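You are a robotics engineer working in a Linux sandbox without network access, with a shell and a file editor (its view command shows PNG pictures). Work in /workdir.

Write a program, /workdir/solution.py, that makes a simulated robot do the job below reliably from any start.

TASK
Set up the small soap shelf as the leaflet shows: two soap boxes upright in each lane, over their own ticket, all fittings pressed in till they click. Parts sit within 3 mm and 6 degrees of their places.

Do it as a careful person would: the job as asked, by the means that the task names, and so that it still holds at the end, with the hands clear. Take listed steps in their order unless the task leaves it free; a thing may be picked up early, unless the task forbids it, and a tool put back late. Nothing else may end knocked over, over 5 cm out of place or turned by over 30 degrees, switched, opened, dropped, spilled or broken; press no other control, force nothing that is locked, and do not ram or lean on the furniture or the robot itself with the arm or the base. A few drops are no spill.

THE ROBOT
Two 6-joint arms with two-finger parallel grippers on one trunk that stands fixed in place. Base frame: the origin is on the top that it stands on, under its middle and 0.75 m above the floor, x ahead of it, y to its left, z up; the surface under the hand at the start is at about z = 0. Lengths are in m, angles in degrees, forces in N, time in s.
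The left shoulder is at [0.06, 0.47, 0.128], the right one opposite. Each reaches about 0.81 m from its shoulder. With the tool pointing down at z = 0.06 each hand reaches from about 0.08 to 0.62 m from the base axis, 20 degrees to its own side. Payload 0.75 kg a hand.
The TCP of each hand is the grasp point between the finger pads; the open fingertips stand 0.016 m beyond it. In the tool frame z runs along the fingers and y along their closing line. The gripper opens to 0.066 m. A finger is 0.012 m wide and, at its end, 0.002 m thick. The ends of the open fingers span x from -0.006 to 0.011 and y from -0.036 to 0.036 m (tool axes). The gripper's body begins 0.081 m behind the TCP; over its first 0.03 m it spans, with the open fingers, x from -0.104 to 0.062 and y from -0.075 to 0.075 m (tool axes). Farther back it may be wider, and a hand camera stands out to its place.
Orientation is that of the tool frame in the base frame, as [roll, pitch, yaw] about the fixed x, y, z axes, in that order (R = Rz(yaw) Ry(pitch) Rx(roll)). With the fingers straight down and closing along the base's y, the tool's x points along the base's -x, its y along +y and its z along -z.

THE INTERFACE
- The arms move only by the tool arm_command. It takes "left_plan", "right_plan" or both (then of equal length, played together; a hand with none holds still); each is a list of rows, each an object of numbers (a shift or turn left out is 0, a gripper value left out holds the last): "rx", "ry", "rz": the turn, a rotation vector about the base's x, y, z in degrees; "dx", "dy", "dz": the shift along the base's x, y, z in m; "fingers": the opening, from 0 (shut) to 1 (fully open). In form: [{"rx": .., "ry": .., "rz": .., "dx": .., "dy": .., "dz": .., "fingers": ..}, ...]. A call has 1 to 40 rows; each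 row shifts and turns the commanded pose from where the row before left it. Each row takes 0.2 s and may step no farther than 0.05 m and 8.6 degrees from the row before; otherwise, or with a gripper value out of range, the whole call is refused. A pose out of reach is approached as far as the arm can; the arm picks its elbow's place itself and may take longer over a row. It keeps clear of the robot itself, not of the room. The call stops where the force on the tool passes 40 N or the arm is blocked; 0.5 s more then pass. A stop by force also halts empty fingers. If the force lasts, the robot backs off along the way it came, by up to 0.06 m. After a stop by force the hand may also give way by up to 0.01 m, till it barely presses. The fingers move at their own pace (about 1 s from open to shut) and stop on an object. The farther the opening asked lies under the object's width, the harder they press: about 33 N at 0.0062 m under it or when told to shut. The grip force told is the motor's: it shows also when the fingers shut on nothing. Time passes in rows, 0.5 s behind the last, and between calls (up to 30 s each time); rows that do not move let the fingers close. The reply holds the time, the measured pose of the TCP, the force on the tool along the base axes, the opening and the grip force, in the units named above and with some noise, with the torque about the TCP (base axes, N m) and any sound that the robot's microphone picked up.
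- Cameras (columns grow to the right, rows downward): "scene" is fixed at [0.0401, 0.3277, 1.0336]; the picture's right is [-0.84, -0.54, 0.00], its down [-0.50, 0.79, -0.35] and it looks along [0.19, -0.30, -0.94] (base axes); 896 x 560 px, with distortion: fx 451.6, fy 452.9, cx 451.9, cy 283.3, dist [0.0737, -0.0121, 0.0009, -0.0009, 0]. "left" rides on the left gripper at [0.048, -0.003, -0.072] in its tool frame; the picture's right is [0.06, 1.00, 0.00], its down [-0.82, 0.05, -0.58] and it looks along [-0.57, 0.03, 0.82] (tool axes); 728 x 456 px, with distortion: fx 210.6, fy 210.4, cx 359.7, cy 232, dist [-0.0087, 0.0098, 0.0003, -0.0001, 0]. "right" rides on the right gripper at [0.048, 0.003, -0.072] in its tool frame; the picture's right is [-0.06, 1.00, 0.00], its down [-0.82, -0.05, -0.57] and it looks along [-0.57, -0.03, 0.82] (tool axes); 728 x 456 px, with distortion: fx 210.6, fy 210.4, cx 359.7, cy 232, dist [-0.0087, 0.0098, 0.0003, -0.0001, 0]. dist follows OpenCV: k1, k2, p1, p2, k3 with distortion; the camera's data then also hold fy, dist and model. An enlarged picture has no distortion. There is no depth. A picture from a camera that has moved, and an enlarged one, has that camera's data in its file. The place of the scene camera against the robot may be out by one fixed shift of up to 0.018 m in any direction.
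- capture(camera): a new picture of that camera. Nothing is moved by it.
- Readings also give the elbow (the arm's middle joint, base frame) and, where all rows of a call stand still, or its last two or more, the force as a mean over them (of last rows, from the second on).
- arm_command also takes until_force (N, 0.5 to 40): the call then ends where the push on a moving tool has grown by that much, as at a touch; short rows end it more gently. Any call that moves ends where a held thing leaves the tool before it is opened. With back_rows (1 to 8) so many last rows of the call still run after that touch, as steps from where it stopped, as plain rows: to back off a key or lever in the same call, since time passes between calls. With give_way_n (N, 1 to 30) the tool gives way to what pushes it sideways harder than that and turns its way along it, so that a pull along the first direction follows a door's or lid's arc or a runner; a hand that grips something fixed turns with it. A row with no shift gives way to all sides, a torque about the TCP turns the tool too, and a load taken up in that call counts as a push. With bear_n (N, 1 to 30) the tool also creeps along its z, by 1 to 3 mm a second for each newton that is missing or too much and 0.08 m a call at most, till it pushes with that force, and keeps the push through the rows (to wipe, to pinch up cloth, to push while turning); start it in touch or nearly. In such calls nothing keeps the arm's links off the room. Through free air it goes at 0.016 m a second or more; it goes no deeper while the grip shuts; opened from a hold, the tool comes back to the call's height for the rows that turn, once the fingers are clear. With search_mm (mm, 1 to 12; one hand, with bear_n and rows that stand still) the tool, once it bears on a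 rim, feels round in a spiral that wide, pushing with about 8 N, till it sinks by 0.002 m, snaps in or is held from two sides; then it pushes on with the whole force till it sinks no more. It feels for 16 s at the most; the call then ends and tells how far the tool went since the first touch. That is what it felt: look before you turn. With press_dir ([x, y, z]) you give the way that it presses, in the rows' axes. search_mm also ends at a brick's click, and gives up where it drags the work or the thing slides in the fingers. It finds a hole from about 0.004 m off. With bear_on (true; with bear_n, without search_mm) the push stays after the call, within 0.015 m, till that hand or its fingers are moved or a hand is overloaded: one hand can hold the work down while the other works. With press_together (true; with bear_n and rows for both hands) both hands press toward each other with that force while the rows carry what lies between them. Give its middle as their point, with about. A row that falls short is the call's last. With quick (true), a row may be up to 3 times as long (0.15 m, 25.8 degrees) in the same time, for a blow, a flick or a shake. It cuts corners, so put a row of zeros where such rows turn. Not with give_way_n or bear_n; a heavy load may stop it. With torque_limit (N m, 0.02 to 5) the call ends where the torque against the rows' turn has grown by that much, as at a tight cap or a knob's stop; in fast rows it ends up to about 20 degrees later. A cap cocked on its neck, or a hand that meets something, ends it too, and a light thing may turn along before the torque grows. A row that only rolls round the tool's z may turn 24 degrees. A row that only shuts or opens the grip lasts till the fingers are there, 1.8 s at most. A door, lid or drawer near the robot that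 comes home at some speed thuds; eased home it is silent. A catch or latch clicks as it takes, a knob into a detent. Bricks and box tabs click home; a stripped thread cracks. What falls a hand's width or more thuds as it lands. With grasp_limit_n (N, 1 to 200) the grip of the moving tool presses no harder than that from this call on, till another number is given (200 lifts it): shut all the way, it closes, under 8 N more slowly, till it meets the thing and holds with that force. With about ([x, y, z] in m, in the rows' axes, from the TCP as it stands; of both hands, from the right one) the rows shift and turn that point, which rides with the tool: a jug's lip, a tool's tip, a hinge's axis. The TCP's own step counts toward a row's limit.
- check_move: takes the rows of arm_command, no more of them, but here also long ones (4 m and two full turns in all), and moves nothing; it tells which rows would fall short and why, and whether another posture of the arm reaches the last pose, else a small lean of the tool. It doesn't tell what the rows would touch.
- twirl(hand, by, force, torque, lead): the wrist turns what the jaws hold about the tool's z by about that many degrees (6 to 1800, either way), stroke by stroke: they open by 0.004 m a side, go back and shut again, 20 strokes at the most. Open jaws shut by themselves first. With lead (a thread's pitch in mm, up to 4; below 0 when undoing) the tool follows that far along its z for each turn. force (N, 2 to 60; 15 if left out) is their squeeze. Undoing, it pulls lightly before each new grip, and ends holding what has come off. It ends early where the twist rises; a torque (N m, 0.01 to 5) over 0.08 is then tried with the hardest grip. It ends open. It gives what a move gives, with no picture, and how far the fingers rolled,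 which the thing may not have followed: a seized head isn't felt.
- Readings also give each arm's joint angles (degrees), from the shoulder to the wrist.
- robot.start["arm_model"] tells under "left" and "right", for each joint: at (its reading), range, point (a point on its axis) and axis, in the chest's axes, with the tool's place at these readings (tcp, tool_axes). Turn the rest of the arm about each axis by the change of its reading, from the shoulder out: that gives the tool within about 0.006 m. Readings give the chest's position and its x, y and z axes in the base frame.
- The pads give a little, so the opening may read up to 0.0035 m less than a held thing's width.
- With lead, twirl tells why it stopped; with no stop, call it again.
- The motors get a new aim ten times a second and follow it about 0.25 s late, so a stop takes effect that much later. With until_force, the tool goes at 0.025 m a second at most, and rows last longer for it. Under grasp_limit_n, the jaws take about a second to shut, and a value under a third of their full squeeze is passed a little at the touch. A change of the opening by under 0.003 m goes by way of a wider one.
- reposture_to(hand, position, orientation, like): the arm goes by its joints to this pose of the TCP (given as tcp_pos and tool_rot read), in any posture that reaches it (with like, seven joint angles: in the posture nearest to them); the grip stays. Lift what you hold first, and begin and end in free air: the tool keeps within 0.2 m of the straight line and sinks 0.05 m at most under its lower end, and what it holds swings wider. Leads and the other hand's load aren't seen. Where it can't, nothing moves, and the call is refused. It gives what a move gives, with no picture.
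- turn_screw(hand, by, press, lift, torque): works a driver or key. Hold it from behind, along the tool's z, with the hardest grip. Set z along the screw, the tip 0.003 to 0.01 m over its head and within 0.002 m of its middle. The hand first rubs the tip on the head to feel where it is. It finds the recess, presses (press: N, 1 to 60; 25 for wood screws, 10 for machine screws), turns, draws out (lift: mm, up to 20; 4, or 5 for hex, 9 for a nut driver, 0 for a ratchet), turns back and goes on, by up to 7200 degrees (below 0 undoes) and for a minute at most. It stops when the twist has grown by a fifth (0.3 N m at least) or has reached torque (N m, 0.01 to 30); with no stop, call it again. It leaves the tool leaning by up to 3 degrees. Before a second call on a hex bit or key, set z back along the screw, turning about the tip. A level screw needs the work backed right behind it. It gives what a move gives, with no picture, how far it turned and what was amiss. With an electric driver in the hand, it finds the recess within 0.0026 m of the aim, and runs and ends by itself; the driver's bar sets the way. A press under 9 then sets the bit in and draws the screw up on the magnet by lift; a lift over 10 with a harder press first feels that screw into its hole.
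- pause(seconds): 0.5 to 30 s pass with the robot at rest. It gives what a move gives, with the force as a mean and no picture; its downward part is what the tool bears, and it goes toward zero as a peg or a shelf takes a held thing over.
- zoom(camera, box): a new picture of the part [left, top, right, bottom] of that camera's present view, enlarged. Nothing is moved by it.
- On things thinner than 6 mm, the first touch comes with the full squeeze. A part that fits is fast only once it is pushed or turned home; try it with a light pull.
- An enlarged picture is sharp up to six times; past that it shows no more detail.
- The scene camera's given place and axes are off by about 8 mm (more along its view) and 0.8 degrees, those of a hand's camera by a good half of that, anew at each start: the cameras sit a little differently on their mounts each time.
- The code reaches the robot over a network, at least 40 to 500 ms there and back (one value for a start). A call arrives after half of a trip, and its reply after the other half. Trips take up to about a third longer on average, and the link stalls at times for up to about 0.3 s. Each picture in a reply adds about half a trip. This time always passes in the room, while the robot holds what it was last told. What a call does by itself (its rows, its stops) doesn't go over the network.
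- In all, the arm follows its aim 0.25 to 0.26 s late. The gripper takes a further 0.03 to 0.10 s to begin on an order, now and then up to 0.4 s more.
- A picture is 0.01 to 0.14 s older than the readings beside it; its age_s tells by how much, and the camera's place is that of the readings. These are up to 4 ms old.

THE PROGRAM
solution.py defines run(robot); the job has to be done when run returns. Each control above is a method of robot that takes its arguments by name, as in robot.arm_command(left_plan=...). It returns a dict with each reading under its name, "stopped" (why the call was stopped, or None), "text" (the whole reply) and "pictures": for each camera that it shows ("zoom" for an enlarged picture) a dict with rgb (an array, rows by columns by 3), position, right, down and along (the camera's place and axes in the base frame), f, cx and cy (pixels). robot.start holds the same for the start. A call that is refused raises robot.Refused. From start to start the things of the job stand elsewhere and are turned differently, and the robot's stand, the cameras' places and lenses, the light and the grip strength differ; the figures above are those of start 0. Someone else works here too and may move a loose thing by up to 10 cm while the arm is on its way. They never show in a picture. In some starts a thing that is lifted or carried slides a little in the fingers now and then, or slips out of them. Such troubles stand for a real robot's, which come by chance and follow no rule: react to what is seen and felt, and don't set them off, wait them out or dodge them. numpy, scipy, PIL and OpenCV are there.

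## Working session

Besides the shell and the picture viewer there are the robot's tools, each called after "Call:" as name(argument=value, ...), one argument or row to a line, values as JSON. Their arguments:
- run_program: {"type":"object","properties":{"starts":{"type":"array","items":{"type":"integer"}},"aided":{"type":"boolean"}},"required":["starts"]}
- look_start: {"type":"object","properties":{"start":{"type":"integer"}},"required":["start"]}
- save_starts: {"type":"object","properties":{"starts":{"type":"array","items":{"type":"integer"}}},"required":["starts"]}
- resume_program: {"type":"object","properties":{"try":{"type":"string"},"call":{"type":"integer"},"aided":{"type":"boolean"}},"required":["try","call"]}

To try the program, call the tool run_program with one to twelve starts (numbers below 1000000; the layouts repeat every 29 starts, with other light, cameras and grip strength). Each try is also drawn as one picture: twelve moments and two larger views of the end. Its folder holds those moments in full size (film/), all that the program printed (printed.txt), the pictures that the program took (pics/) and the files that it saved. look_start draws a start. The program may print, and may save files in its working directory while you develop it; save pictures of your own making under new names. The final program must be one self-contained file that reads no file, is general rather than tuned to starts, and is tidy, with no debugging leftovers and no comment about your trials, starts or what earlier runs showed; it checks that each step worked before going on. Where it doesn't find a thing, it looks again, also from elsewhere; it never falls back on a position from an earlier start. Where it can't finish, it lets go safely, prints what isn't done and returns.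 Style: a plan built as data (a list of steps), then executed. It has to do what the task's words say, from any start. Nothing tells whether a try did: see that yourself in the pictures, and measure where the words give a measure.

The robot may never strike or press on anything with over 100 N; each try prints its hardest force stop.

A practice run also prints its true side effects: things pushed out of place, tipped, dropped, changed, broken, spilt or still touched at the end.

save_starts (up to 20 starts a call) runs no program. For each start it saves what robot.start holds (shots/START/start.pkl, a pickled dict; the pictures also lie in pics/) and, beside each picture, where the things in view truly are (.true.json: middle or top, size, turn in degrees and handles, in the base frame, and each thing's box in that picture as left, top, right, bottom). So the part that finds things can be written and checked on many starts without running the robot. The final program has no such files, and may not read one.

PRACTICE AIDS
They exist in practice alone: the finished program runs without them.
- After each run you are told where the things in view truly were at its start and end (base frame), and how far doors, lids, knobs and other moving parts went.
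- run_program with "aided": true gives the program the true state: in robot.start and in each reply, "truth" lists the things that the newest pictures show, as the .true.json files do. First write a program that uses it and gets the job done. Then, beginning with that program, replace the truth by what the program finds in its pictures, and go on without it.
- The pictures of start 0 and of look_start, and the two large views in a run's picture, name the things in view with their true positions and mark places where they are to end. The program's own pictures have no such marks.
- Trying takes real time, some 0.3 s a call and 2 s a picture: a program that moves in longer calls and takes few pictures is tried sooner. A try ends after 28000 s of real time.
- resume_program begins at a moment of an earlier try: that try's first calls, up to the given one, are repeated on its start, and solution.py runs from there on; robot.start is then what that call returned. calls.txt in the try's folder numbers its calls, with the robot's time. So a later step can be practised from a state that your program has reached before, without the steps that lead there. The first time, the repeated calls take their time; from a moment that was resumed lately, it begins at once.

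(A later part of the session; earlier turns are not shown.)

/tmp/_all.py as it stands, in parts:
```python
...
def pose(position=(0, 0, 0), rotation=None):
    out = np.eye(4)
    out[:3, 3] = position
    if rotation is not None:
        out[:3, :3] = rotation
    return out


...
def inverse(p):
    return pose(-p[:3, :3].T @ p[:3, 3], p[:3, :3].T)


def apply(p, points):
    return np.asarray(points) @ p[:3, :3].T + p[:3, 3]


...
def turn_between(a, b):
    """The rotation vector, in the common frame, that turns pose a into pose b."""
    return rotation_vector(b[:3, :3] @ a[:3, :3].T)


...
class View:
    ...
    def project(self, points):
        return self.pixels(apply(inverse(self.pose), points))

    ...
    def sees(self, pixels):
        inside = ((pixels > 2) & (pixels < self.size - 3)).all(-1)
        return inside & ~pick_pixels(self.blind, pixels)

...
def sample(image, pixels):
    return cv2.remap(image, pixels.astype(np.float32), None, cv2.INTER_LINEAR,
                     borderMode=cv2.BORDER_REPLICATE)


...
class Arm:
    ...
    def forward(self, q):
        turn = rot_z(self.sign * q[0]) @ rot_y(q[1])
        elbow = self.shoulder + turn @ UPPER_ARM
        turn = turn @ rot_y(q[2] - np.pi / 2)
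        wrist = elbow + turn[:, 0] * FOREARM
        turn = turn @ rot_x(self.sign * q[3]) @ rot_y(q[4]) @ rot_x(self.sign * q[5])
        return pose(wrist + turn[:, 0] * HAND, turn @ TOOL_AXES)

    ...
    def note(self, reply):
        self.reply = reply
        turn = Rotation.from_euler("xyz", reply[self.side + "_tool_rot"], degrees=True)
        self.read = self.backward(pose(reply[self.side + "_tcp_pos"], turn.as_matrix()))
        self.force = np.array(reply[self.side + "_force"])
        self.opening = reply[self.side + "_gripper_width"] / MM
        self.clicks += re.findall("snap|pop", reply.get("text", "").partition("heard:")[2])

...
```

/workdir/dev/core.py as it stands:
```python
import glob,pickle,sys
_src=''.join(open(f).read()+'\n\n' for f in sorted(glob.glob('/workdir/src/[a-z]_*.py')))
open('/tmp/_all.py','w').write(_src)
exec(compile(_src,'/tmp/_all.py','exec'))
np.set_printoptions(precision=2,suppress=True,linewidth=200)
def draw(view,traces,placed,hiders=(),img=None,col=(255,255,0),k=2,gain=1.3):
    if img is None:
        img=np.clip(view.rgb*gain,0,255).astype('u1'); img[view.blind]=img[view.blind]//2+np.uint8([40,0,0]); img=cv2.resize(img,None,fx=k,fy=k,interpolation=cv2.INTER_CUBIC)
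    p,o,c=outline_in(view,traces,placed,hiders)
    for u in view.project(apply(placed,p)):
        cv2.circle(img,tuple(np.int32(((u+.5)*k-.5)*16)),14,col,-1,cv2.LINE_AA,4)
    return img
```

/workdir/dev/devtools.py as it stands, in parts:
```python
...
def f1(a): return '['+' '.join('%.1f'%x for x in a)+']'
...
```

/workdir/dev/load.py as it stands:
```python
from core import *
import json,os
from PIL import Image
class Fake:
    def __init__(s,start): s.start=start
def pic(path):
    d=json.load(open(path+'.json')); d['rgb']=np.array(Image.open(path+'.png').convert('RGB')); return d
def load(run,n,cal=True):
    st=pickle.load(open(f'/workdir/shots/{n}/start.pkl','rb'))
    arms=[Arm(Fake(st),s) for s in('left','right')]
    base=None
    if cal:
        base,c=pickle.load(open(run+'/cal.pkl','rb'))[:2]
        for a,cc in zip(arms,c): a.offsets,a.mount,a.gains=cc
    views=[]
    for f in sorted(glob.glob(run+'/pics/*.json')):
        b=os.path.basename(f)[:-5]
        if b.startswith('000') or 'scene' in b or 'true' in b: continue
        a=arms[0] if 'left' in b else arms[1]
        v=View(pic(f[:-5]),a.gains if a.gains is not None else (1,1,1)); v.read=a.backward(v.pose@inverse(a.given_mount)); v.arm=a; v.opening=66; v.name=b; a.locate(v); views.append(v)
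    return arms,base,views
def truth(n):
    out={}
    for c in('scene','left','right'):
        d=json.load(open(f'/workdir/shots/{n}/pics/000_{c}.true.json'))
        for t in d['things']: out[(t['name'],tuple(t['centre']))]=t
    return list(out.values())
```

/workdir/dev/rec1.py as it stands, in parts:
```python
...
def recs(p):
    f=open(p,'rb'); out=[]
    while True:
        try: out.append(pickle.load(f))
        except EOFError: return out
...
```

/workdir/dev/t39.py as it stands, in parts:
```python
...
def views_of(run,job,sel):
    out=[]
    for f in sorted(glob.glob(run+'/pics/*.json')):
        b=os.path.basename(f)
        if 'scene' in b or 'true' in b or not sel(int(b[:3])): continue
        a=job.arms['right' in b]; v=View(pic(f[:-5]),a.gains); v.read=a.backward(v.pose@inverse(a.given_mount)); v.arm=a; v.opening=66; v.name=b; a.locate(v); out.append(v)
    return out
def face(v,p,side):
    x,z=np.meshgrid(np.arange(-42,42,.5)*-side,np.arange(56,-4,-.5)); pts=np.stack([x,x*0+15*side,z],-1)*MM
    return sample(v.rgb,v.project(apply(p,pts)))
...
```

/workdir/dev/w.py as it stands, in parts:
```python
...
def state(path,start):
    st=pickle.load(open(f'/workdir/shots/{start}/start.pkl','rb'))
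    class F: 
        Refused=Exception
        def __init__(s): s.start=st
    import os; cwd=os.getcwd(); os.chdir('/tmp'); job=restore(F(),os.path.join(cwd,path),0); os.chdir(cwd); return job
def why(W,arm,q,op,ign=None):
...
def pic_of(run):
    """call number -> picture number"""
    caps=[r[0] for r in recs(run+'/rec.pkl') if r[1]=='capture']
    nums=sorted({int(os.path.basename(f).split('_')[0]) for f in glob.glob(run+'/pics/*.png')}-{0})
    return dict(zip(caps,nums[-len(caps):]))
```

```bash
cd /workdir; grep -v "^    at\|tumbled" runs/025_start9/log.txt | cut -c1-220
```

```text
  world: wanting [] [('lavender ticket', '[517.0 291.1 15.5]', 'up'), ('lavender box', '[346.8 -146.9 25.9]', 'up'), ('olive ticket', '[228.7 41.1 15.5]', 'up'), ('olive box', '[271.6 -250.6 25.9]', 'up'), ('orange ticke
  world: wanting [] [('lavender box', '[199.5 -360.6 37.8]', 'LYING'), ('olive box', '[327.9 -329.9 30.0]', 'LYING')]
#1 call 258 t=679 the lavender box at -84, -18.6 mm on the base right RELAY to [140.0 180.0 0.0] from [199.5 -360.6 37.8] tips (0, 0, 30) slant 40/50
  seen 0.91 192 [0.2 4.0 -2.1 0.3 -0.4 -3.0] | true-mine [0.5 -5.8 2.7] yaw -82.8 tilt 90 vs 90.4
  TROUBLE at call 265: something is in the way of the hand; open 46.1 tips [196.3 -362.6 73.5]
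  world: wanting [] [('lavender box', '[195.2 -359.4 37.8]', 'LYING'), ('olive box', '[327.9 -329.9 30.0]', 'LYING')]
#2 call 276 t=728 the lavender box at -84, -18.6 mm on the base right RELAY to [220.0 140.0 0.0] from [195.2 -359.4 37.8] tips (0, 0, 30) slant 50/40
  seen 0.96 150 [-0.1 -2.8 0.1 -1.3 0.7 3.2] | true-mine [0.0 -3.7 2.5] yaw -30.0 tilt 90 vs 89.7
  TROUBLE at call 283: something is in the way of the hand; open 46.1 tips [198.0 -362.8 75.9]
  world: wanting [] [('lavender box', '[197.4 -359.0 37.9]', 'LYING'), ('olive box', '[327.9 -329.9 30.0]', 'LYING')]
#3 call 294 t=776 the lavender box at -84, -18.6 mm on the base right RELAY to [140.0 180.0 0.0] from [197.4 -359.0 37.9] tips (0, 0, 30) slant 40/50
  seen 0.95 104 [0.0 0.3 0.7 0.4 0.2 0.1] | true-mine [-0.1 -3.8 1.9] yaw -23.9 tilt 90 vs 89.5
  TROUBLE at call 301: something is in the way of the hand; open 46.1 tips [196.5 -364.0 76.2]
  world: wanting [] [('lavender box', '[197.4 -359.7 38.1]', 'LYING'), ('olive box', '[327.9 -329.9 30.0]', 'LYING')]
#4 call 312 t=825 the lavender box at -84, -18.6 mm on the base right RELAY to [180.0 140.0 0.0] from [197.4 -359.7 38.1] tips (0, 0, 30) slant 49/40
  seen 0.97 156 [0.1 -0.4 -1.3 -0.5 -0.3 -0.0] | true-mine [-0.1 -3.7 3.1] yaw -40.8 tilt 90 vs 89.8
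  TROUBLE at call 319: something is in the way of the hand; open 46.1 tips [197.9 -362.6 75.7]
  world: wanting [] [('lavender box', '[197.3 -358.4 38.1]', 'LYING'), ('olive box', '[327.9 -329.9 30.0]', 'LYING')]
#5 call 330 t=871 the lavender box at -84, -18.6 mm on the base right RELAY to [114.0 -219.8 37.8] from [197.3 -358.4 38.1] tips (0, 0, 26) slant 0/0
  seen 0.97 204 [-0.4 0.1 1.6 0.4 -0.1 0.2] | true-mine [0.4 -3.6 1.5] yaw -66.3 tilt 90 vs 89.8
  gripped 51.1 of 52 F 30.0
  held 0.99 139 [0.2 -0.6 0.1 -0.2 -0.1 -0.4] open 51.1 | true-mine [0.7 1.6 2.6] yaw -17.5 tilt 90 vs 90.3
#6 call 347 t=915 the lavender box at -84, -18.6 mm on the base right RELAY to [180.0 220.0 0.0] from [139.9 -219.8 37.8] tips (0, 0, 30) slant 40/50
  seen 1.00 185 [0.1 1.1 -0.4 -0.1 0.4 -0.1] | true-mine [-0.1 0.3 3.8] yaw 7.4 tilt 90 vs 89.6
  gripped 29.2 of 30 F 29.9
  held 0.99 152 [0.2 -0.0 0.7 -0.0 -0.2 -0.0] open 29.2 | true-mine [1.1 -0.2 0.9] yaw 0.5 tilt 179 vs 0.8
#7 call 364 t=607 the lavender box at -84, -18.6 mm on the base left final from [180.0 220.0 25.9] tips (0, 0, 30) slant 5/5
  seen 0.95 200 [1.2 -1.4 -0.3 0.2 -0.2 0.4] | true-mine [0.8 0.0 0.4] yaw 0.1 tilt 180 vs 0.2
  gripped 29.2 of 30 F 29.7
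  held 0.95 157 [-0.2 -0.2 -0.1 0.1 0.3 -0.2] open 29.2 | true-mine [0.2 0.4 0.4] yaw 0.1 tilt 180 vs 0.3
  base 0.83 491 [-0.0 -0.6 -0.0 -0.1 -0.1 -0.0]
  check 0.87 | true-mine [0.3 0.5 0.0] yaw 0.0 tilt 180 vs 0.0
#8 call 385 t=964 the olive box at 0, -18.6 mm on the base right RELAY to [180.0 100.0 0.0] from [327.9 -329.9 30.0] tips (0, 0, 30) slant 32/20
  seen 0.78 109 [-1.0 -0.2 0.3 -0.1 -0.5 -0.7] | true-mine [-1.2 -3.0 1.2] yaw 0.6 tilt 25 vs 24.7
  gripped 29.2 of 30 F 30.0
  held 0.86 78 [0.5 0.1 0.4 -0.1 0.5 -0.0] open 29.2 | true-mine [1.0 -0.4 0.7] yaw 0.3 tilt 0 vs 0.4
#9 call 403 t=1008 the olive box at 0, -18.6 mm on the base left final from [180.0 100.0 25.9] tips (0, 0, 30) slant 5/5
  seen 0.81 153 [0.4 -0.8 -0.0 0.1 -0.2 0.0] | true-mine [0.4 0.1 0.1] yaw 0.4 tilt 0 vs 0.2
  gripped 29.2 of 30 F 30.1
  held 0.87 145 [0.2 -0.2 -0.5 0.1 0.0 0.2] open 29.2 | true-mine [-0.2 0.1 0.4] yaw -0.4 tilt 0 vs 0.2
  base 0.74 313 [-0.1 -0.1 0.0 -0.0 0.0 0.1]
  check 0.83 | true-mine [0.3 -0.4 0.0] yaw 0.0 tilt 0 vs 0.0
#10 call 425 t=1051 the lavender box at -84, 13.5 mm on the base right RELAY to [140.0 100.0 0.0] from [346.8 -146.9 25.9] tips (0, 0, 30) slant 10/10
  seen 0.96 202 [-1.1 -0.2 0.0 0.1 -0.1 0.9] | true-mine [2.1 0.6 0.0] yaw 0.0 tilt 0 vs 0.1
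  gripped 29.2 of 30 F 29.8
  held 0.96 162 [-0.1 -0.0 -2.4 -0.1 0.0 -0.3] open 29.2 | true-mine [-1.4 -0.5 0.5] yaw 0.5 tilt 0 vs 0.3
#11 call 443 t=1093 the lavender box at -84, 13.5 mm on the base left final from [140.0 100.0 25.9] tips (0, 0, 38) slant 0/12
  seen 0.97 204 [-0.1 -0.3 -0.2 -0.3 0.0 0.4] | true-mine [-0.2 -0.5 0.3] yaw 0.0 tilt 0 vs 0.3
  gripped 29.2 of 30 F 30.0
  held 0.91 105 [0.5 0.6 -0.0 0.3 -0.3 0.1] open 29.2 | true-mine [0.1 -0.1 0.0] yaw -0.3 tilt 12 vs 12.1
  base 0.84 466 [0.2 -0.6 -0.2 0.0 -0.2 0.0]
  check 0.77 | true-mine [1.4 -0.6 0.0] yaw 1.0 tilt 0 vs 0.0
#12 call 465 t=1134 the olive box at 0, 13.5 mm on the base right RELAY to [140.0 100.0 0.0] from [271.6 -250.6 25.9] tips (0, 0, 30) slant 10/10
  seen 0.92 194 [-1.5 -0.2 -0.1 -0.2 0.3 -1.2] | true-mine [2.2 -1.7 0.1] yaw 0.2 tilt 0 vs 0.4
  gripped 29.2 of 30 F 30.2
  held 0.96 160 [0.5 -0.0 0.2 -0.1 -0.2 -0.1] open 29.2 | true-mine [-1.3 -0.8 1.2] yaw 0.5 tilt 1 vs 0.5
#13 call 483 t=1178 the olive box at 0, 13.5 mm on the base left final from [140.0 100.0 25.9] tips (0, 0, 38) slant 0/12
  seen 0.90 189 [-0.3 -0.2 -0.2 -0.1 0.1 0.1] | true-mine [-0.0 -0.5 0.2] yaw 0.4 tilt 0 vs 0.1
  gripped 29.2 of 30 F 29.5
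  held 0.88 103 [0.4 0.0 -0.4 -0.1 -0.1 0.3] open 29.2 | true-mine [0.6 0.3 1.1] yaw -0.5 tilt 12 vs 11.7
  base 0.82 238 [0.1 -0.1 -0.3 0.0 -0.0 0.2]
  check 0.73 | true-mine [0.5 0.5 0.0] yaw 0.0 tilt 0 vs 0.0
```

View /workdir/runs/025_start9/film.png

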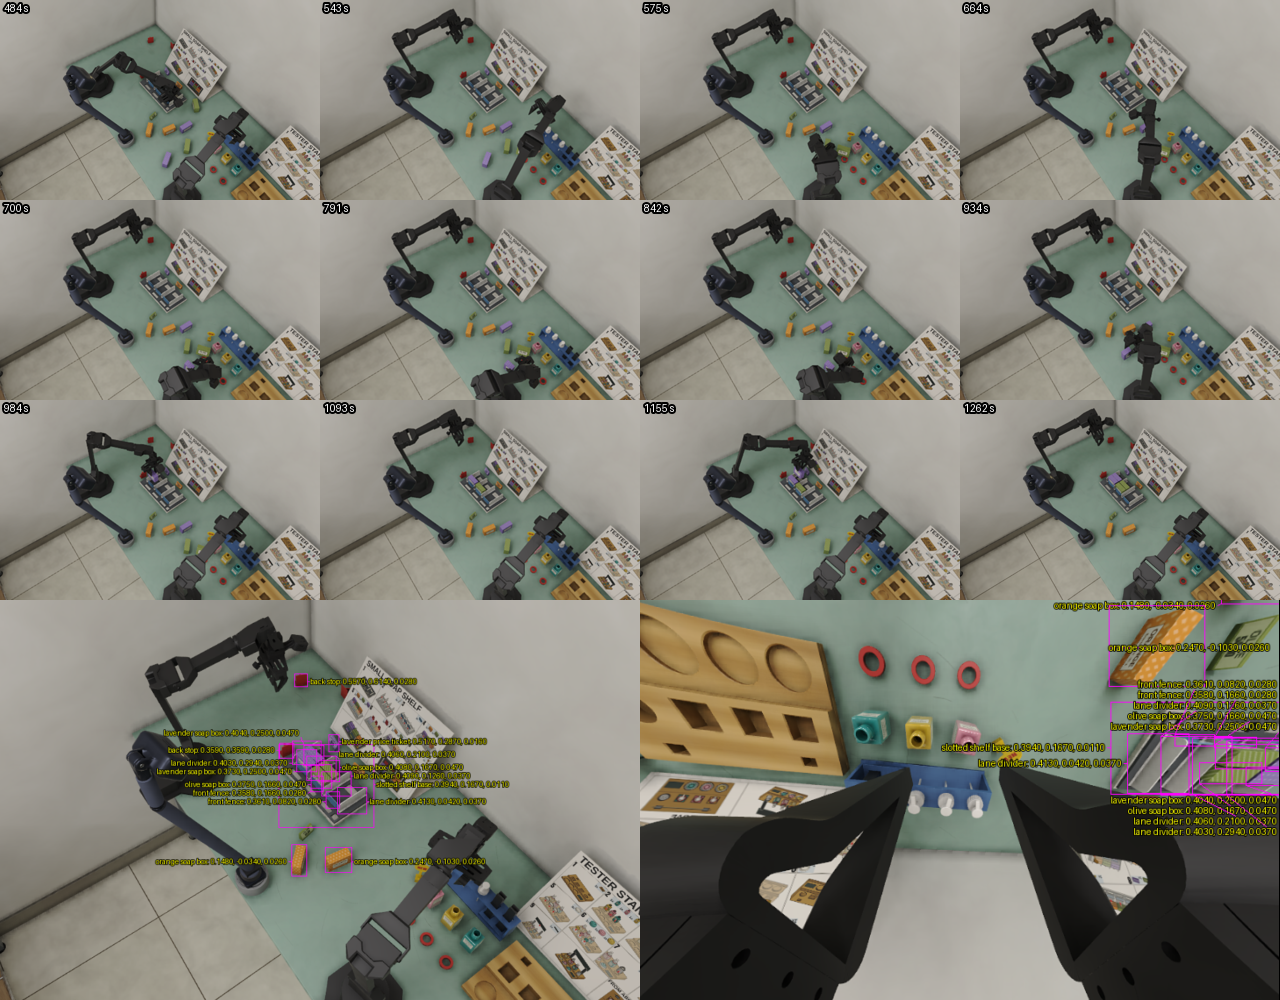

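```bash
cd /workdir; sed -n '1,60p' runs/025_start9/log.txt | cut -c1-150; python3 - <<'EOF'
import cv2,numpy as np
ims=[cv2.resize(cv2.imread(f'/workdir/runs/025_start9/v0{k}.jpg'),None,fx=.5,fy=.5,interpolation=cv2.INTER_AREA) for k in('1a','2a','3a','5a','6a','7a')]
cv2.imwrite('/workdir/dev/m.png',np.vstack([np.hstack(ims[i:i+2]) for i in(0,2,4)]))
EOF
```

```text
    tumbled lavender box [223.7 -356.6 58.4] [0.8 -0.3 0.6] 0.74
    tumbled lavender box [222.4 -356.9 60.6] [0.8 -0.3 0.5] 0.64
    tumbled lavender box [199.5 -360.6 38.7] [1.0 0.1 0.0] 0.8
    tumbled lavender box [220.1 -357.0 56.1] [0.8 -0.3 0.6] 0.73
    tumbled lavender box [172.3 -366.4 14.0] [0.0 1.0 -0.0] 0.76
    tumbled lavender box [172.5 -366.4 14.1] [0.0 1.0 -0.0] 0.76
    tumbled lavender box [171.1 -366.6 14.8] [0.1 1.0 -0.0] 0.77
    tumbled lavender box [172.2 -366.4 14.7] [0.1 1.0 -0.0] 0.76
    tumbled lavender box [172.3 -366.4 14.0] [-0.0 1.0 0.0] 0.76
    tumbled lavender box [172.0 -366.4 13.8] [-0.0 1.0 0.0] 0.76
    tumbled lavender box [171.5 -366.5 15.2] [-0.1 1.0 0.0] 0.77
    tumbled lavender box [171.6 -366.5 14.0] [-0.0 1.0 0.0] 0.76
    tumbled lavender box [219.8 -360.1 46.6] [0.5 -0.1 0.9] 0.62
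    tumbled olive box [327.9 -329.9 30.0] [-0.0 0.4 0.9] 0.8
    tumbled olive box [327.9 -329.9 30.0] [-0.0 0.4 0.9] 0.8
    tumbled olive box [327.9 -329.9 30.0] [-0.0 0.4 0.9] 0.8
    tumbled olive box [327.9 -329.9 30.0] [-0.0 0.4 0.9] 0.8
    tumbled olive box [327.9 -329.9 30.0] [-0.0 0.4 0.9] 0.8
    tumbled olive box [327.9 -329.9 30.0] [-0.0 0.4 0.9] 0.8
    tumbled olive box [327.9 -329.9 30.0] [-0.0 0.4 0.9] 0.8
    tumbled olive box [327.9 -329.9 30.0] [-0.0 0.4 0.9] 0.8
    tumbled olive box [327.9 -329.9 30.0] [-0.0 0.4 0.9] 0.8
    tumbled olive box [328.0 -329.9 30.0] [-0.0 0.4 0.9] 0.8
  world: wanting [] [('lavender ticket', '[517.0 291.1 15.5]', 'up'), ('lavender box', '[346.8 -146.9 25.9]', 'up'), ('olive ticket', '[228.7 41.1 15.
  world: wanting [] [('lavender box', '[199.5 -360.6 37.8]', 'LYING'), ('olive box', '[327.9 -329.9 30.0]', 'LYING')]
#1 call 258 t=679 the lavender box at -84, -18.6 mm on the base right RELAY to [140.0 180.0 0.0] from [199.5 -360.6 37.8] tips (0, 0, 30) slant 40/50
  seen 0.91 192 [0.2 4.0 -2.1 0.3 -0.4 -3.0] | true-mine [0.5 -5.8 2.7] yaw -82.8 tilt 90 vs 90.4
    at [-0.7 0.7 12.2] [-0.2 -0.0 0.5] F [-0.7 1.2 2.7] 
    at [-0.7 0.6 11.9] [-0.3 -0.0 0.4] F [-1.2 -0.8 2.5] 
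    at [-0.7 0.4 11.8] [-0.3 -0.0 0.4] F [-0.1 0.5 3.0] 
    at [-0.7 0.3 11.7] [-0.3 -0.0 0.3] F [-0.1 -0.4 2.4] 
  TROUBLE at call 265: something is in the way of the hand; open 46.1 tips [196.3 -362.6 73.5]
  world: wanting [] [('lavender box', '[195.2 -359.4 37.8]', 'LYING'), ('olive box', '[327.9 -329.9 30.0]', 'LYING')]
#2 call 276 t=728 the lavender box at -84, -18.6 mm on the base right RELAY to [220.0 140.0 0.0] from [195.2 -359.4 37.8] tips (0, 0, 30) slant 50/40
  seen 0.96 150 [-0.1 -2.8 0.1 -1.3 0.7 3.2] | true-mine [0.0 -3.7 2.5] yaw -30.0 tilt 90 vs 89.7
    at [0.1 -0.9 14.4] [-0.2 0.1 -0.2] F [1.9 0.1 2.7] 
    at [0.1 -1.1 14.1] [-0.3 0.1 -0.2] F [-0.1 -0.3 2.0] 
    at [-0.0 -1.2 14.0] [-0.3 0.1 -0.1] F [-0.7 -0.6 2.4] 
    at [-0.0 -1.3 13.9] [-0.3 0.0 -0.1] F [-0.5 -1.1 1.5] 
  TROUBLE at call 283: something is in the way of the hand; open 46.1 tips [198.0 -362.8 75.9]
  world: wanting [] [('lavender box', '[197.4 -359.0 37.9]', 'LYING'), ('olive box', '[327.9 -329.9 30.0]', 'LYING')]
#3 call 294 t=776 the lavender box at -84, -18.6 mm on the base right RELAY to [140.0 180.0 0.0] from [197.4 -359.0 37.9] tips (0, 0, 30) slant 40/50
  seen 0.95 104 [0.0 0.3 0.7 0.4 0.2 0.1] | true-mine [-0.1 -3.8 1.9] yaw -23.9 tilt 90 vs 89.5
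    at [0.4 -1.1 14.7] [-0.1 -0.2 0.1] F [-0.1 -0.4 2.1] 
    at [0.4 -1.2 14.3] [-0.1 -0.2 0.0] F [0.3 -1.2 2.1] 
    at [0.3 -1.3 14.2] [-0.2 -0.1 0.1] F [-0.7 0.2 1.7] 
    at [0.3 -1.5 14.1] [-0.2 -0.1 0.1] F [-0.5 -0.4 0.7] 
  TROUBLE at call 301: something is in the way of the hand; open 46.1 tips [196.5 -364.0 76.2]
  world: wanting [] [('lavender box', '[197.4 -359.7 38.1]', 'LYING'), ('olive box', '[327.9 -329.9 30.0]', 'LYING')]
#4 call 312 t=825 the lavender box at -84, -18.6 mm on the base right RELAY to [180.0 140.0 0.0] from [197.4 -359.7 38.1] tips (0, 0, 30) slant 49/40
  seen 0.97 156 [0.1 -0.4 -1.3 -0.5 -0.3 -0.0] | true-mine [-0.1 -3.7 3.1] yaw -40.8 tilt 90 vs 89.8
    at [0.5 0.5 14.2] [-0.3 -0.3 -0.2] F [0.1 0.7 2.7] 
    at [0.4 0.3 13.9] [-0.3 -0.3 -0.1] F [-0.6 0.4 2.2] 
    at [0.3 0.2 13.8] [-0.3 -0.3 -0.2] F [0.2 0.4 2.0] 
    at [0.3 -0.0 13.7] [-0.4 -0.3 -0.1] F [-1.3 -0.5 1.7] 
  TROUBLE at call 319: something is in the way of the hand; open 46.1 tips [197.9 -362.6 75.7]
  world: wanting [] [('lavender box', '[197.3 -358.4 38.1]', 'LYING'), ('olive box', '[327.9 -329.9 30.0]', 'LYING')]
#5 call 330 t=871 the lavender box at -84, -18.6 mm on the base right RELAY to [114.0 -219.8 37.8] from [197.3 -358.4 38.1] tips (0, 0, 26) slant 0/0
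  seen 0.97 204 [-0.4 0.1 1.6 0.4 -0.1 0.2] | true-mine [0.4 -3.6 1.5] yaw -66.3 tilt 90 vs 89.8
    at [-0.7 0.4 1.1] [-0.1 -0.1 -0.2] F [0.8 0.9 1.5] 
```

View /workdir/dev/m.png

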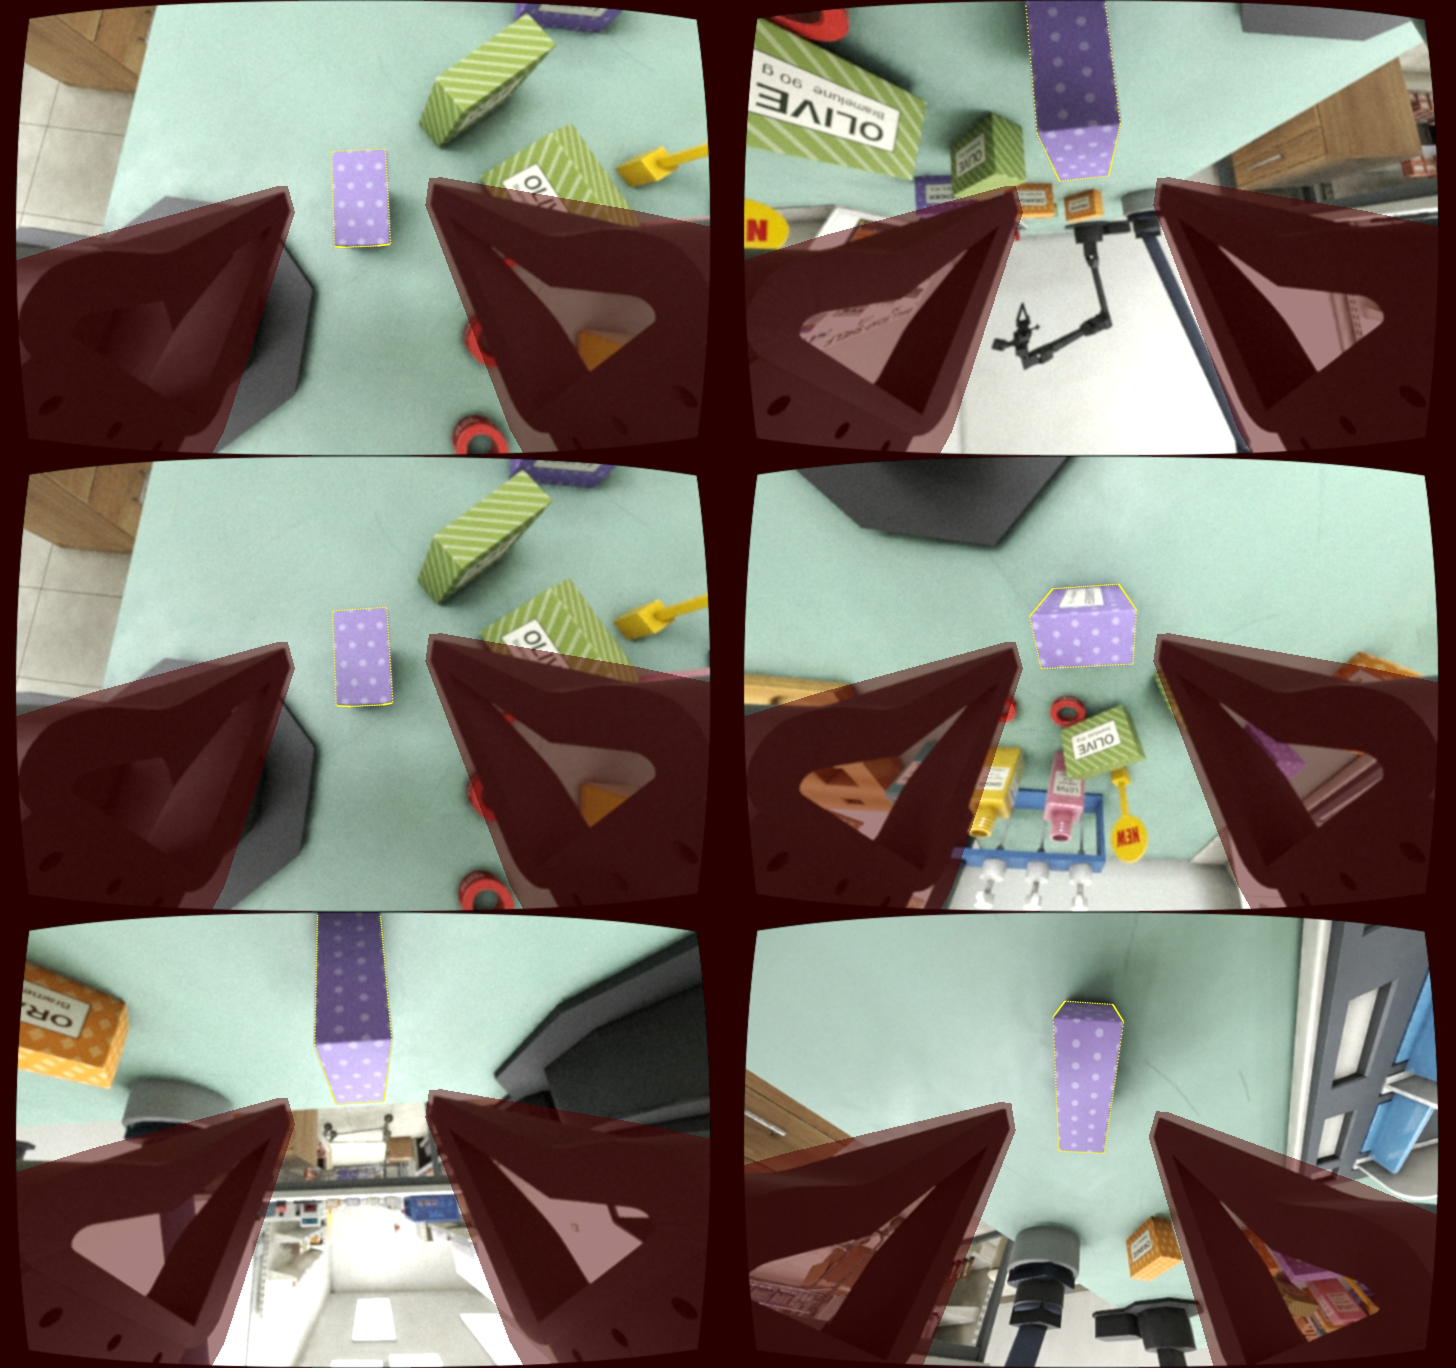

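```bash
cd /workdir/dev; cat > t49.py <<'EOF'
from t39 import *
run='../runs/025_start9'; job=state(run+'/state258.pkl',9); W=job.world; a=job.arms[1]
for x in recs(run+'/rec.pkl'):
    if x[0] in(262,263,265,280,283,298,301,319,334,335,336):
        if x[1]=='arm_command': x[3]['text']=''; a.note(x[3]); q=a.joints; print(x[0],x[3]['right_joint angles'],x[3]['stopped'],[k for k in x[3] if 'right' not in k and 'left' not in k], 'self',why(W,a,q,46,None))
P=pic_of(run); print(P)
t=[t for t in W.things if t.kind is BOXES['lavender'] and not t.upright][0]
V=views_of(run,job,lambda k:k in [P[c] for c in P if c<330])
def ev(view,placed):
    across, heights = np.meshgrid(np.arange(-16, 17, 2), np.arange(5, 47.1, 0.5))
    face_ = np.full_like(heights, 15 * np.sign(apply(inverse(placed), view.pose[:3, 3])[1]))
    pixels = view.project(apply(placed, np.dstack([across, face_, heights]) * MM))
    if not view.sees(pixels).all(): return np.nan
    pale = sample(view.rgb, pixels).min(2).mean(1)
    blank = cv2.morphologyEx(pale[None], cv2.MORPH_CLOSE, np.ones((1, 21)))[0]
    above = heights[:, 0] - heights[np.convolve(blank, np.ones(51), "same").argmax(), 0]
    return (blank - pale) @ (np.clip(above / 3, -1, 1) * (abs(above) < 11)) / (blank.max() + 1)
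print(np.array([ev(v,t.pose) for v in V]))
ims=[face(v,t.pose,np.sign(apply(inverse(t.pose),v.pose[:3,3])[1])) for v in V]; ims+=[ims[0]*0]*(-len(ims)%8)
cv2.imwrite('m.png',np.clip(np.vstack([np.hstack(ims[i:i+8]) for i in range(0,len(ims),8)])*1.3,0,255).astype('u1')[:,:,::-1])
EOF
python3 t49.py
```

```text
262 [-8.9, -20.9, 0.0, 151.4, 34.5, 74.2, 50.1] None ['stopped', 't', 'chest position', 'chest axes', 'truth', 'text'] self [('fingers', 'lavender box', 5)]
263 [-8.9, -20.8, 0.0, 151.5, 34.5, 74.2, 50.1] None ['stopped', 't', 'chest position', 'chest axes', 'truth', 'text'] self [('fingers', 'lavender box', 5)]
265 [-9.0, -20.8, 0.0, 151.5, 34.5, 74.2, 50.1] None ['stopped', 't', 'chest position', 'chest axes', 'truth', 'text'] self [('fingers', 'lavender box', 4)]
280 [-16.6, -18.0, 0.0, 153.5, 40.6, 78.2, -140.8] None ['stopped', 't', 'chest position', 'chest axes', 'truth', 'text'] self []
283 [-16.6, -17.9, 0.0, 153.6, 40.6, 78.2, -140.9] None ['stopped', 't', 'chest position', 'chest axes', 'truth', 'text'] self []
298 [-10.0, -24.7, 0.0, 152.8, 34.9, 73.4, 49.4] None ['stopped', 't', 'chest position', 'chest axes', 'truth', 'text'] self [('fingers', 'lavender box', 5)]
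301 [-10.0, -24.6, 0.0, 152.9, 35.0, 73.3, 49.4] None ['stopped', 't', 'chest position', 'chest axes', 'truth', 'text'] self [('fingers', 'lavender box', 4)]
319 [-16.4, -18.2, 0.0, 153.6, 40.5, 78.0, -140.4] None ['stopped', 't', 'chest position', 'chest axes', 'truth', 'text'] self []
334 [39.7, -26.9, 0.0, 145.9, -3.7, 61.6, 28.3] None ['stopped', 't', 'chest position', 'chest axes', 'truth', 'text'] self [('fingers', 'lavender box', -5)]
335 [39.7, -25.3, 0.0, 148.3, -3.8, 57.5, 28.1] None ['stopped', 't', 'chest position', 'chest axes', 'truth', 'text'] self [('fingers', 'lavender box', -4)]
336 [39.6, -24.0, 0.0, 149.3, -3.8, 54.8, 28.0] None ['stopped', 't', 'chest position', 'chest axes', 'truth', 'text'] self [('fingers', 'lavender box', -4)]
{243: 287, 245: 289, 247: 291, 249: 293, 252: 297, 254: 299, 256: 301, 258: 303, 260: 305, 270: 316, 272: 318, 274: 320, 276: 322, 278: 325, 288: 335, 290: 337, 292: 339, 294: 341, 296: 344, 306: 354, 308: 356, 310: 358, 312: 360, 314: 363, 324: 373, 326: 375, 328: 377, 330: 379, 332: 382, 340: 390, 349: 399, 357: 408, 367: 418, 375: 427, 385: 437, 388: 440, 396: 448, 406: 459, 414: 467, 425: 478, 428: 482, 436: 490, 446: 500, 454: 509, 465: 520, 468: 523, 476: 531, 486: 542, 494: 550, 504: 560}
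[  nan   nan   nan   nan -1.75 -1.32 -1.39  0.97  0.14 -1.41 -0.39  0.01 -0.35   nan -0.51 -0.02  0.04 -1.61  0.07 -1.86 -1.38 -1.46 -1.23  0.01 -1.66 -0.88 -1.29]
```

View /workdir/dev/m.png

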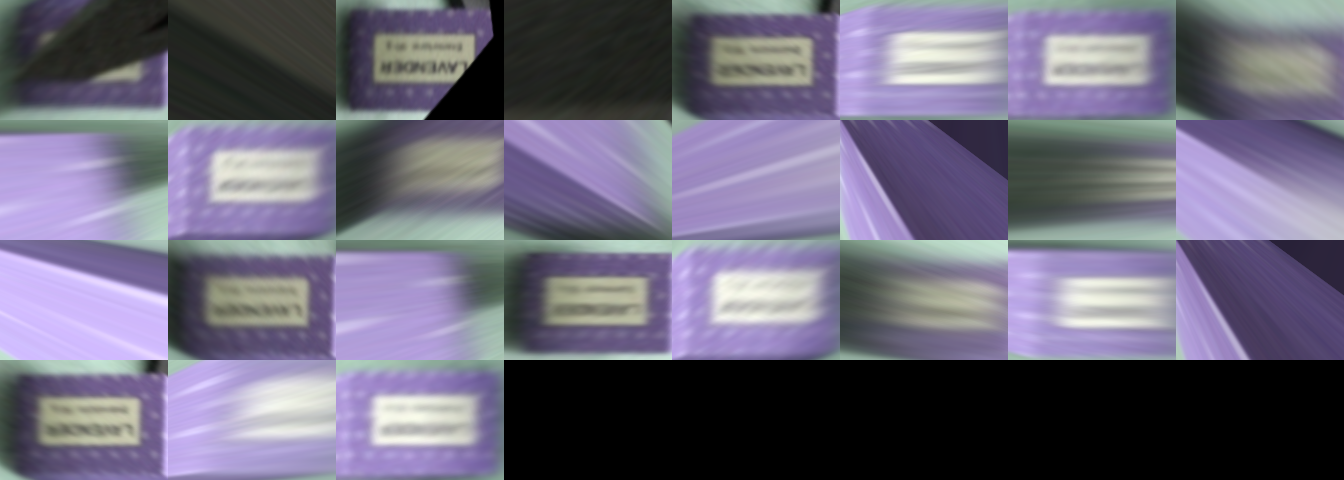

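```bash
cd /workdir; cat > solution.py <<'EOF'
import sys; sys.path.insert(0,'/workdir/dev')
from devtools import *
def run(robot):
    a=Arm(robot,'right'); print([j['range'] for j in robot.start['arm_model']['right']['joints']] if 'joints' in robot.start['arm_model']['right'] else robot.start['arm_model']['right'])
    a.go([PARKED]); q0=np.array([-8.9,-30,140,34.5,74.2,50.1])*DEG; a.go([q0])
    def ask(q):
        T0,T=a.forward(a.aim),a.forward(np.array(q)*DEG); d=np.r_[T[:3,3]-T0[:3,3],turn_between(T0,T)/DEG]
        r=robot.check_move(right_plan=[dict(zip(("dx","dy","dz","rx","ry","rz"),map(float,d)))]); print(q,f1(T[:3,3]/MM),r['text'][:400].replace('\n',' '))
    for q in([-8.9,-20.8,150,34.5,74.2,50],[-8.9,-20.8,153,34.5,74.2,50],[-8.9,-17,155,34.5,72,50],[-8.9,-20.8,158,34.5,74.2,50],[-8.9,-20.8,158,34.5,50,50],[-8.9,-20.8,164,0,30,50],[-8.9,-20.8,158,0,50,50],[-8.9,-20.8,150,0,60,50],[-8.9,-20.8,150,0,70,50],[-8.9,-20.8,150,0,80,50],[-8.9,-20.8,150,0,90,50]): ask(q)
EOF
```

```text
(no output)
```

Call:
run_program(
  starts=[9],
  aided=true,
)

```text
start 9: the program ran to its end; ended at 13 s after 13 calls; force stops 0; side effects: none; picture: runs/026_start9/film.png
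truly, at the start (base frame, m): slotted shelf base middle [0.394, 0.167, 0.011], turned -88.0 degrees; lavender soap box middle [0.122, -0.251, 0.026], turned 34.0 degrees; lavender soap box middle [0.344, -0.149, 0.026], turned 178.0 degrees; olive soap box middle [0.269, -0.253, 0.026], turned 44.0 degrees; olive soap box middle [0.495, -0.062, 0.026], turned -119.0 degrees; orange soap box middle [0.148, -0.034, 0.026], turned -137.0 degrees; orange soap box middle [0.247, -0.103, 0.026], turned -10.0 degrees; lane divider middle [0.236, 0.381, 0.023], turned 166.0 degrees; lane divider middle [0.217, 0.151, 0.023], turned -9.0 degrees; lane divider middle [0.336, 0.451, 0.023], turned 104.0 degrees; lane divider middle [0.513, 0.49, 0.023], turned 14.0 degrees; front fence middle [0.446, 0.388, 0.014], turned -59.0 degrees; back stop middle [0.359, 0.359, 0.028], turned -5.0 degrees; lavender price ticket middle [0.517, 0.287, 0.016], turned -101.0 degrees; front fence middle [0.399, 0.63, 0.014], turned 100.0 degrees; back stop middle [0.597, 0.614, 0.028], turned -20.0 degrees
truly, at the end (base frame, m): slotted shelf base middle [0.394, 0.167, 0.011], turned -88.0 degrees; lavender soap box middle [0.122, -0.251, 0.026], turned 34.0 degrees; lavender soap box middle [0.344, -0.149, 0.026], turned 178.0 degrees; olive soap box middle [0.269, -0.253, 0.026], turned 44.0 degrees; olive soap box middle [0.495, -0.062, 0.026], turned -119.0 degrees; orange soap box middle [0.148, -0.034, 0.026], turned -137.0 degrees; orange soap box middle [0.247, -0.103, 0.026], turned -10.0 degrees; lane divider middle [0.236, 0.381, 0.023], turned 166.0 degrees; lane divider middle [0.217, 0.151, 0.023], turned -9.0 degrees; lane divider middle [0.336, 0.451, 0.023], turned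 104.0 degrees; lane divider middle [0.513, 0.49, 0.023], turned 14.0 degrees; front fence middle [0.446, 0.388, 0.014], turned -59.0 degrees; back stop middle [0.359, 0.359, 0.028], turned -5.0 degrees; lavender price ticket middle [0.517, 0.287, 0.016], turned -101.0 degrees; front fence middle [0.399, 0.63, 0.014], turned 100.0 degrees; back stop middle [0.597, 0.614, 0.028], turned -20.0 degrees
 0.0856], 'tool_axes': [[-1.0, -0.001, 0.0083], [-0.0011, 0.9999, -0.0129], [-0.0083, -0.0129, -0.9999]]}
[-8.9, -20.8, 150, 34.5, 74.2, 50] [199.0 -381.6 82.9] every row is in reach
[-8.9, -20.8, 153, 34.5, 74.2, 50] [180.9 -378.8 74.2] right hand would fall short: row 1 (row 1: the arm would meet the robot's body; short by 0.014 m and 3.0 degrees; no clear posture reaches the last pose from here)
[-8.9, -17, 155, 34.5, 72, 50] [170.4 -378.4 58.8] right hand would fall short: row 1 (row 1: the arm would meet the robot's body; short by 0.034 m and 8.0 degrees; no clear posture reaches the last pose from here)
[-8.9, -20.8, 158, 34.5, 74.2, 50] [149.7 -373.9 62.0] right hand would fall short: row 1 (row 1: the arm would meet the robot's body; short by 0.044 m and 9.0 degrees; no clear posture reaches the last pose from here)
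[-8.9, -20.8, 158, 34.5, 50, 50] [219.3 -407.2 29.6] right hand would fall short: row 1 (row 1: the arm would meet the robot's body; short by 0.022 m and 3.0 degrees; no clear posture reaches the last pose from here; it does with the tool turned by [-2.0, 13.0, 6.0] degrees about the base axes)
[-8.9, -20.8, 164, 0, 30, 50] [210.7 -493.6 -8.9] right hand would fall short: row 1 (row 1: the arm would meet the robot's body; short by 0.076 m and 14.0 degrees; no clear posture reaches the last pose from here)
[-8.9, -20.8, 158, 0, 50, 50] [186.4 -489.8 11.4] right hand would fall short: row 1 (row 1: the arm would meet the robot's body; short by 0.074 m and 14.0 degrees; no clear posture reaches the last pose from here)
[-8.9, -20.8, 150, 0, 60, 50] [207.9 -493.2 42.9] right hand would fall short: row 1 (row 1: the arm would meet the robot's body; short by 0.03 m and 7.0 degrees; no clear posture reaches the last pose from here; it does with the tool turned by [-15.0, 26.0, 3.0] degrees about the base axes)
[-8.9, -20.8, 150, 0, 70, 50] [174.5 -487.9 51.4] right hand would fall short: row 1 (row 1: the arm would meet the robot's body; short by 0.061 m and 15.0 degrees; no clear posture reaches the last pose from here)
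[-8.9, -20.8, 150, 0, 80, 50] [143.2 -483.0 65.7] right hand would fall short: row 1 (row 1: the arm would meet the robot's body; short by 0.069 m and 18.0 degrees; no clear posture reaches the last pose from here)
[-8.9, -20.8, 150, 0, 90, 50] [114.7 -478.6 85.2] right hand would fall short: row 1 (row 1: the arm would meet the robot's body; short by 0.062 m and 17.0 degrees; no clear posture reaches the last pose from here)
```

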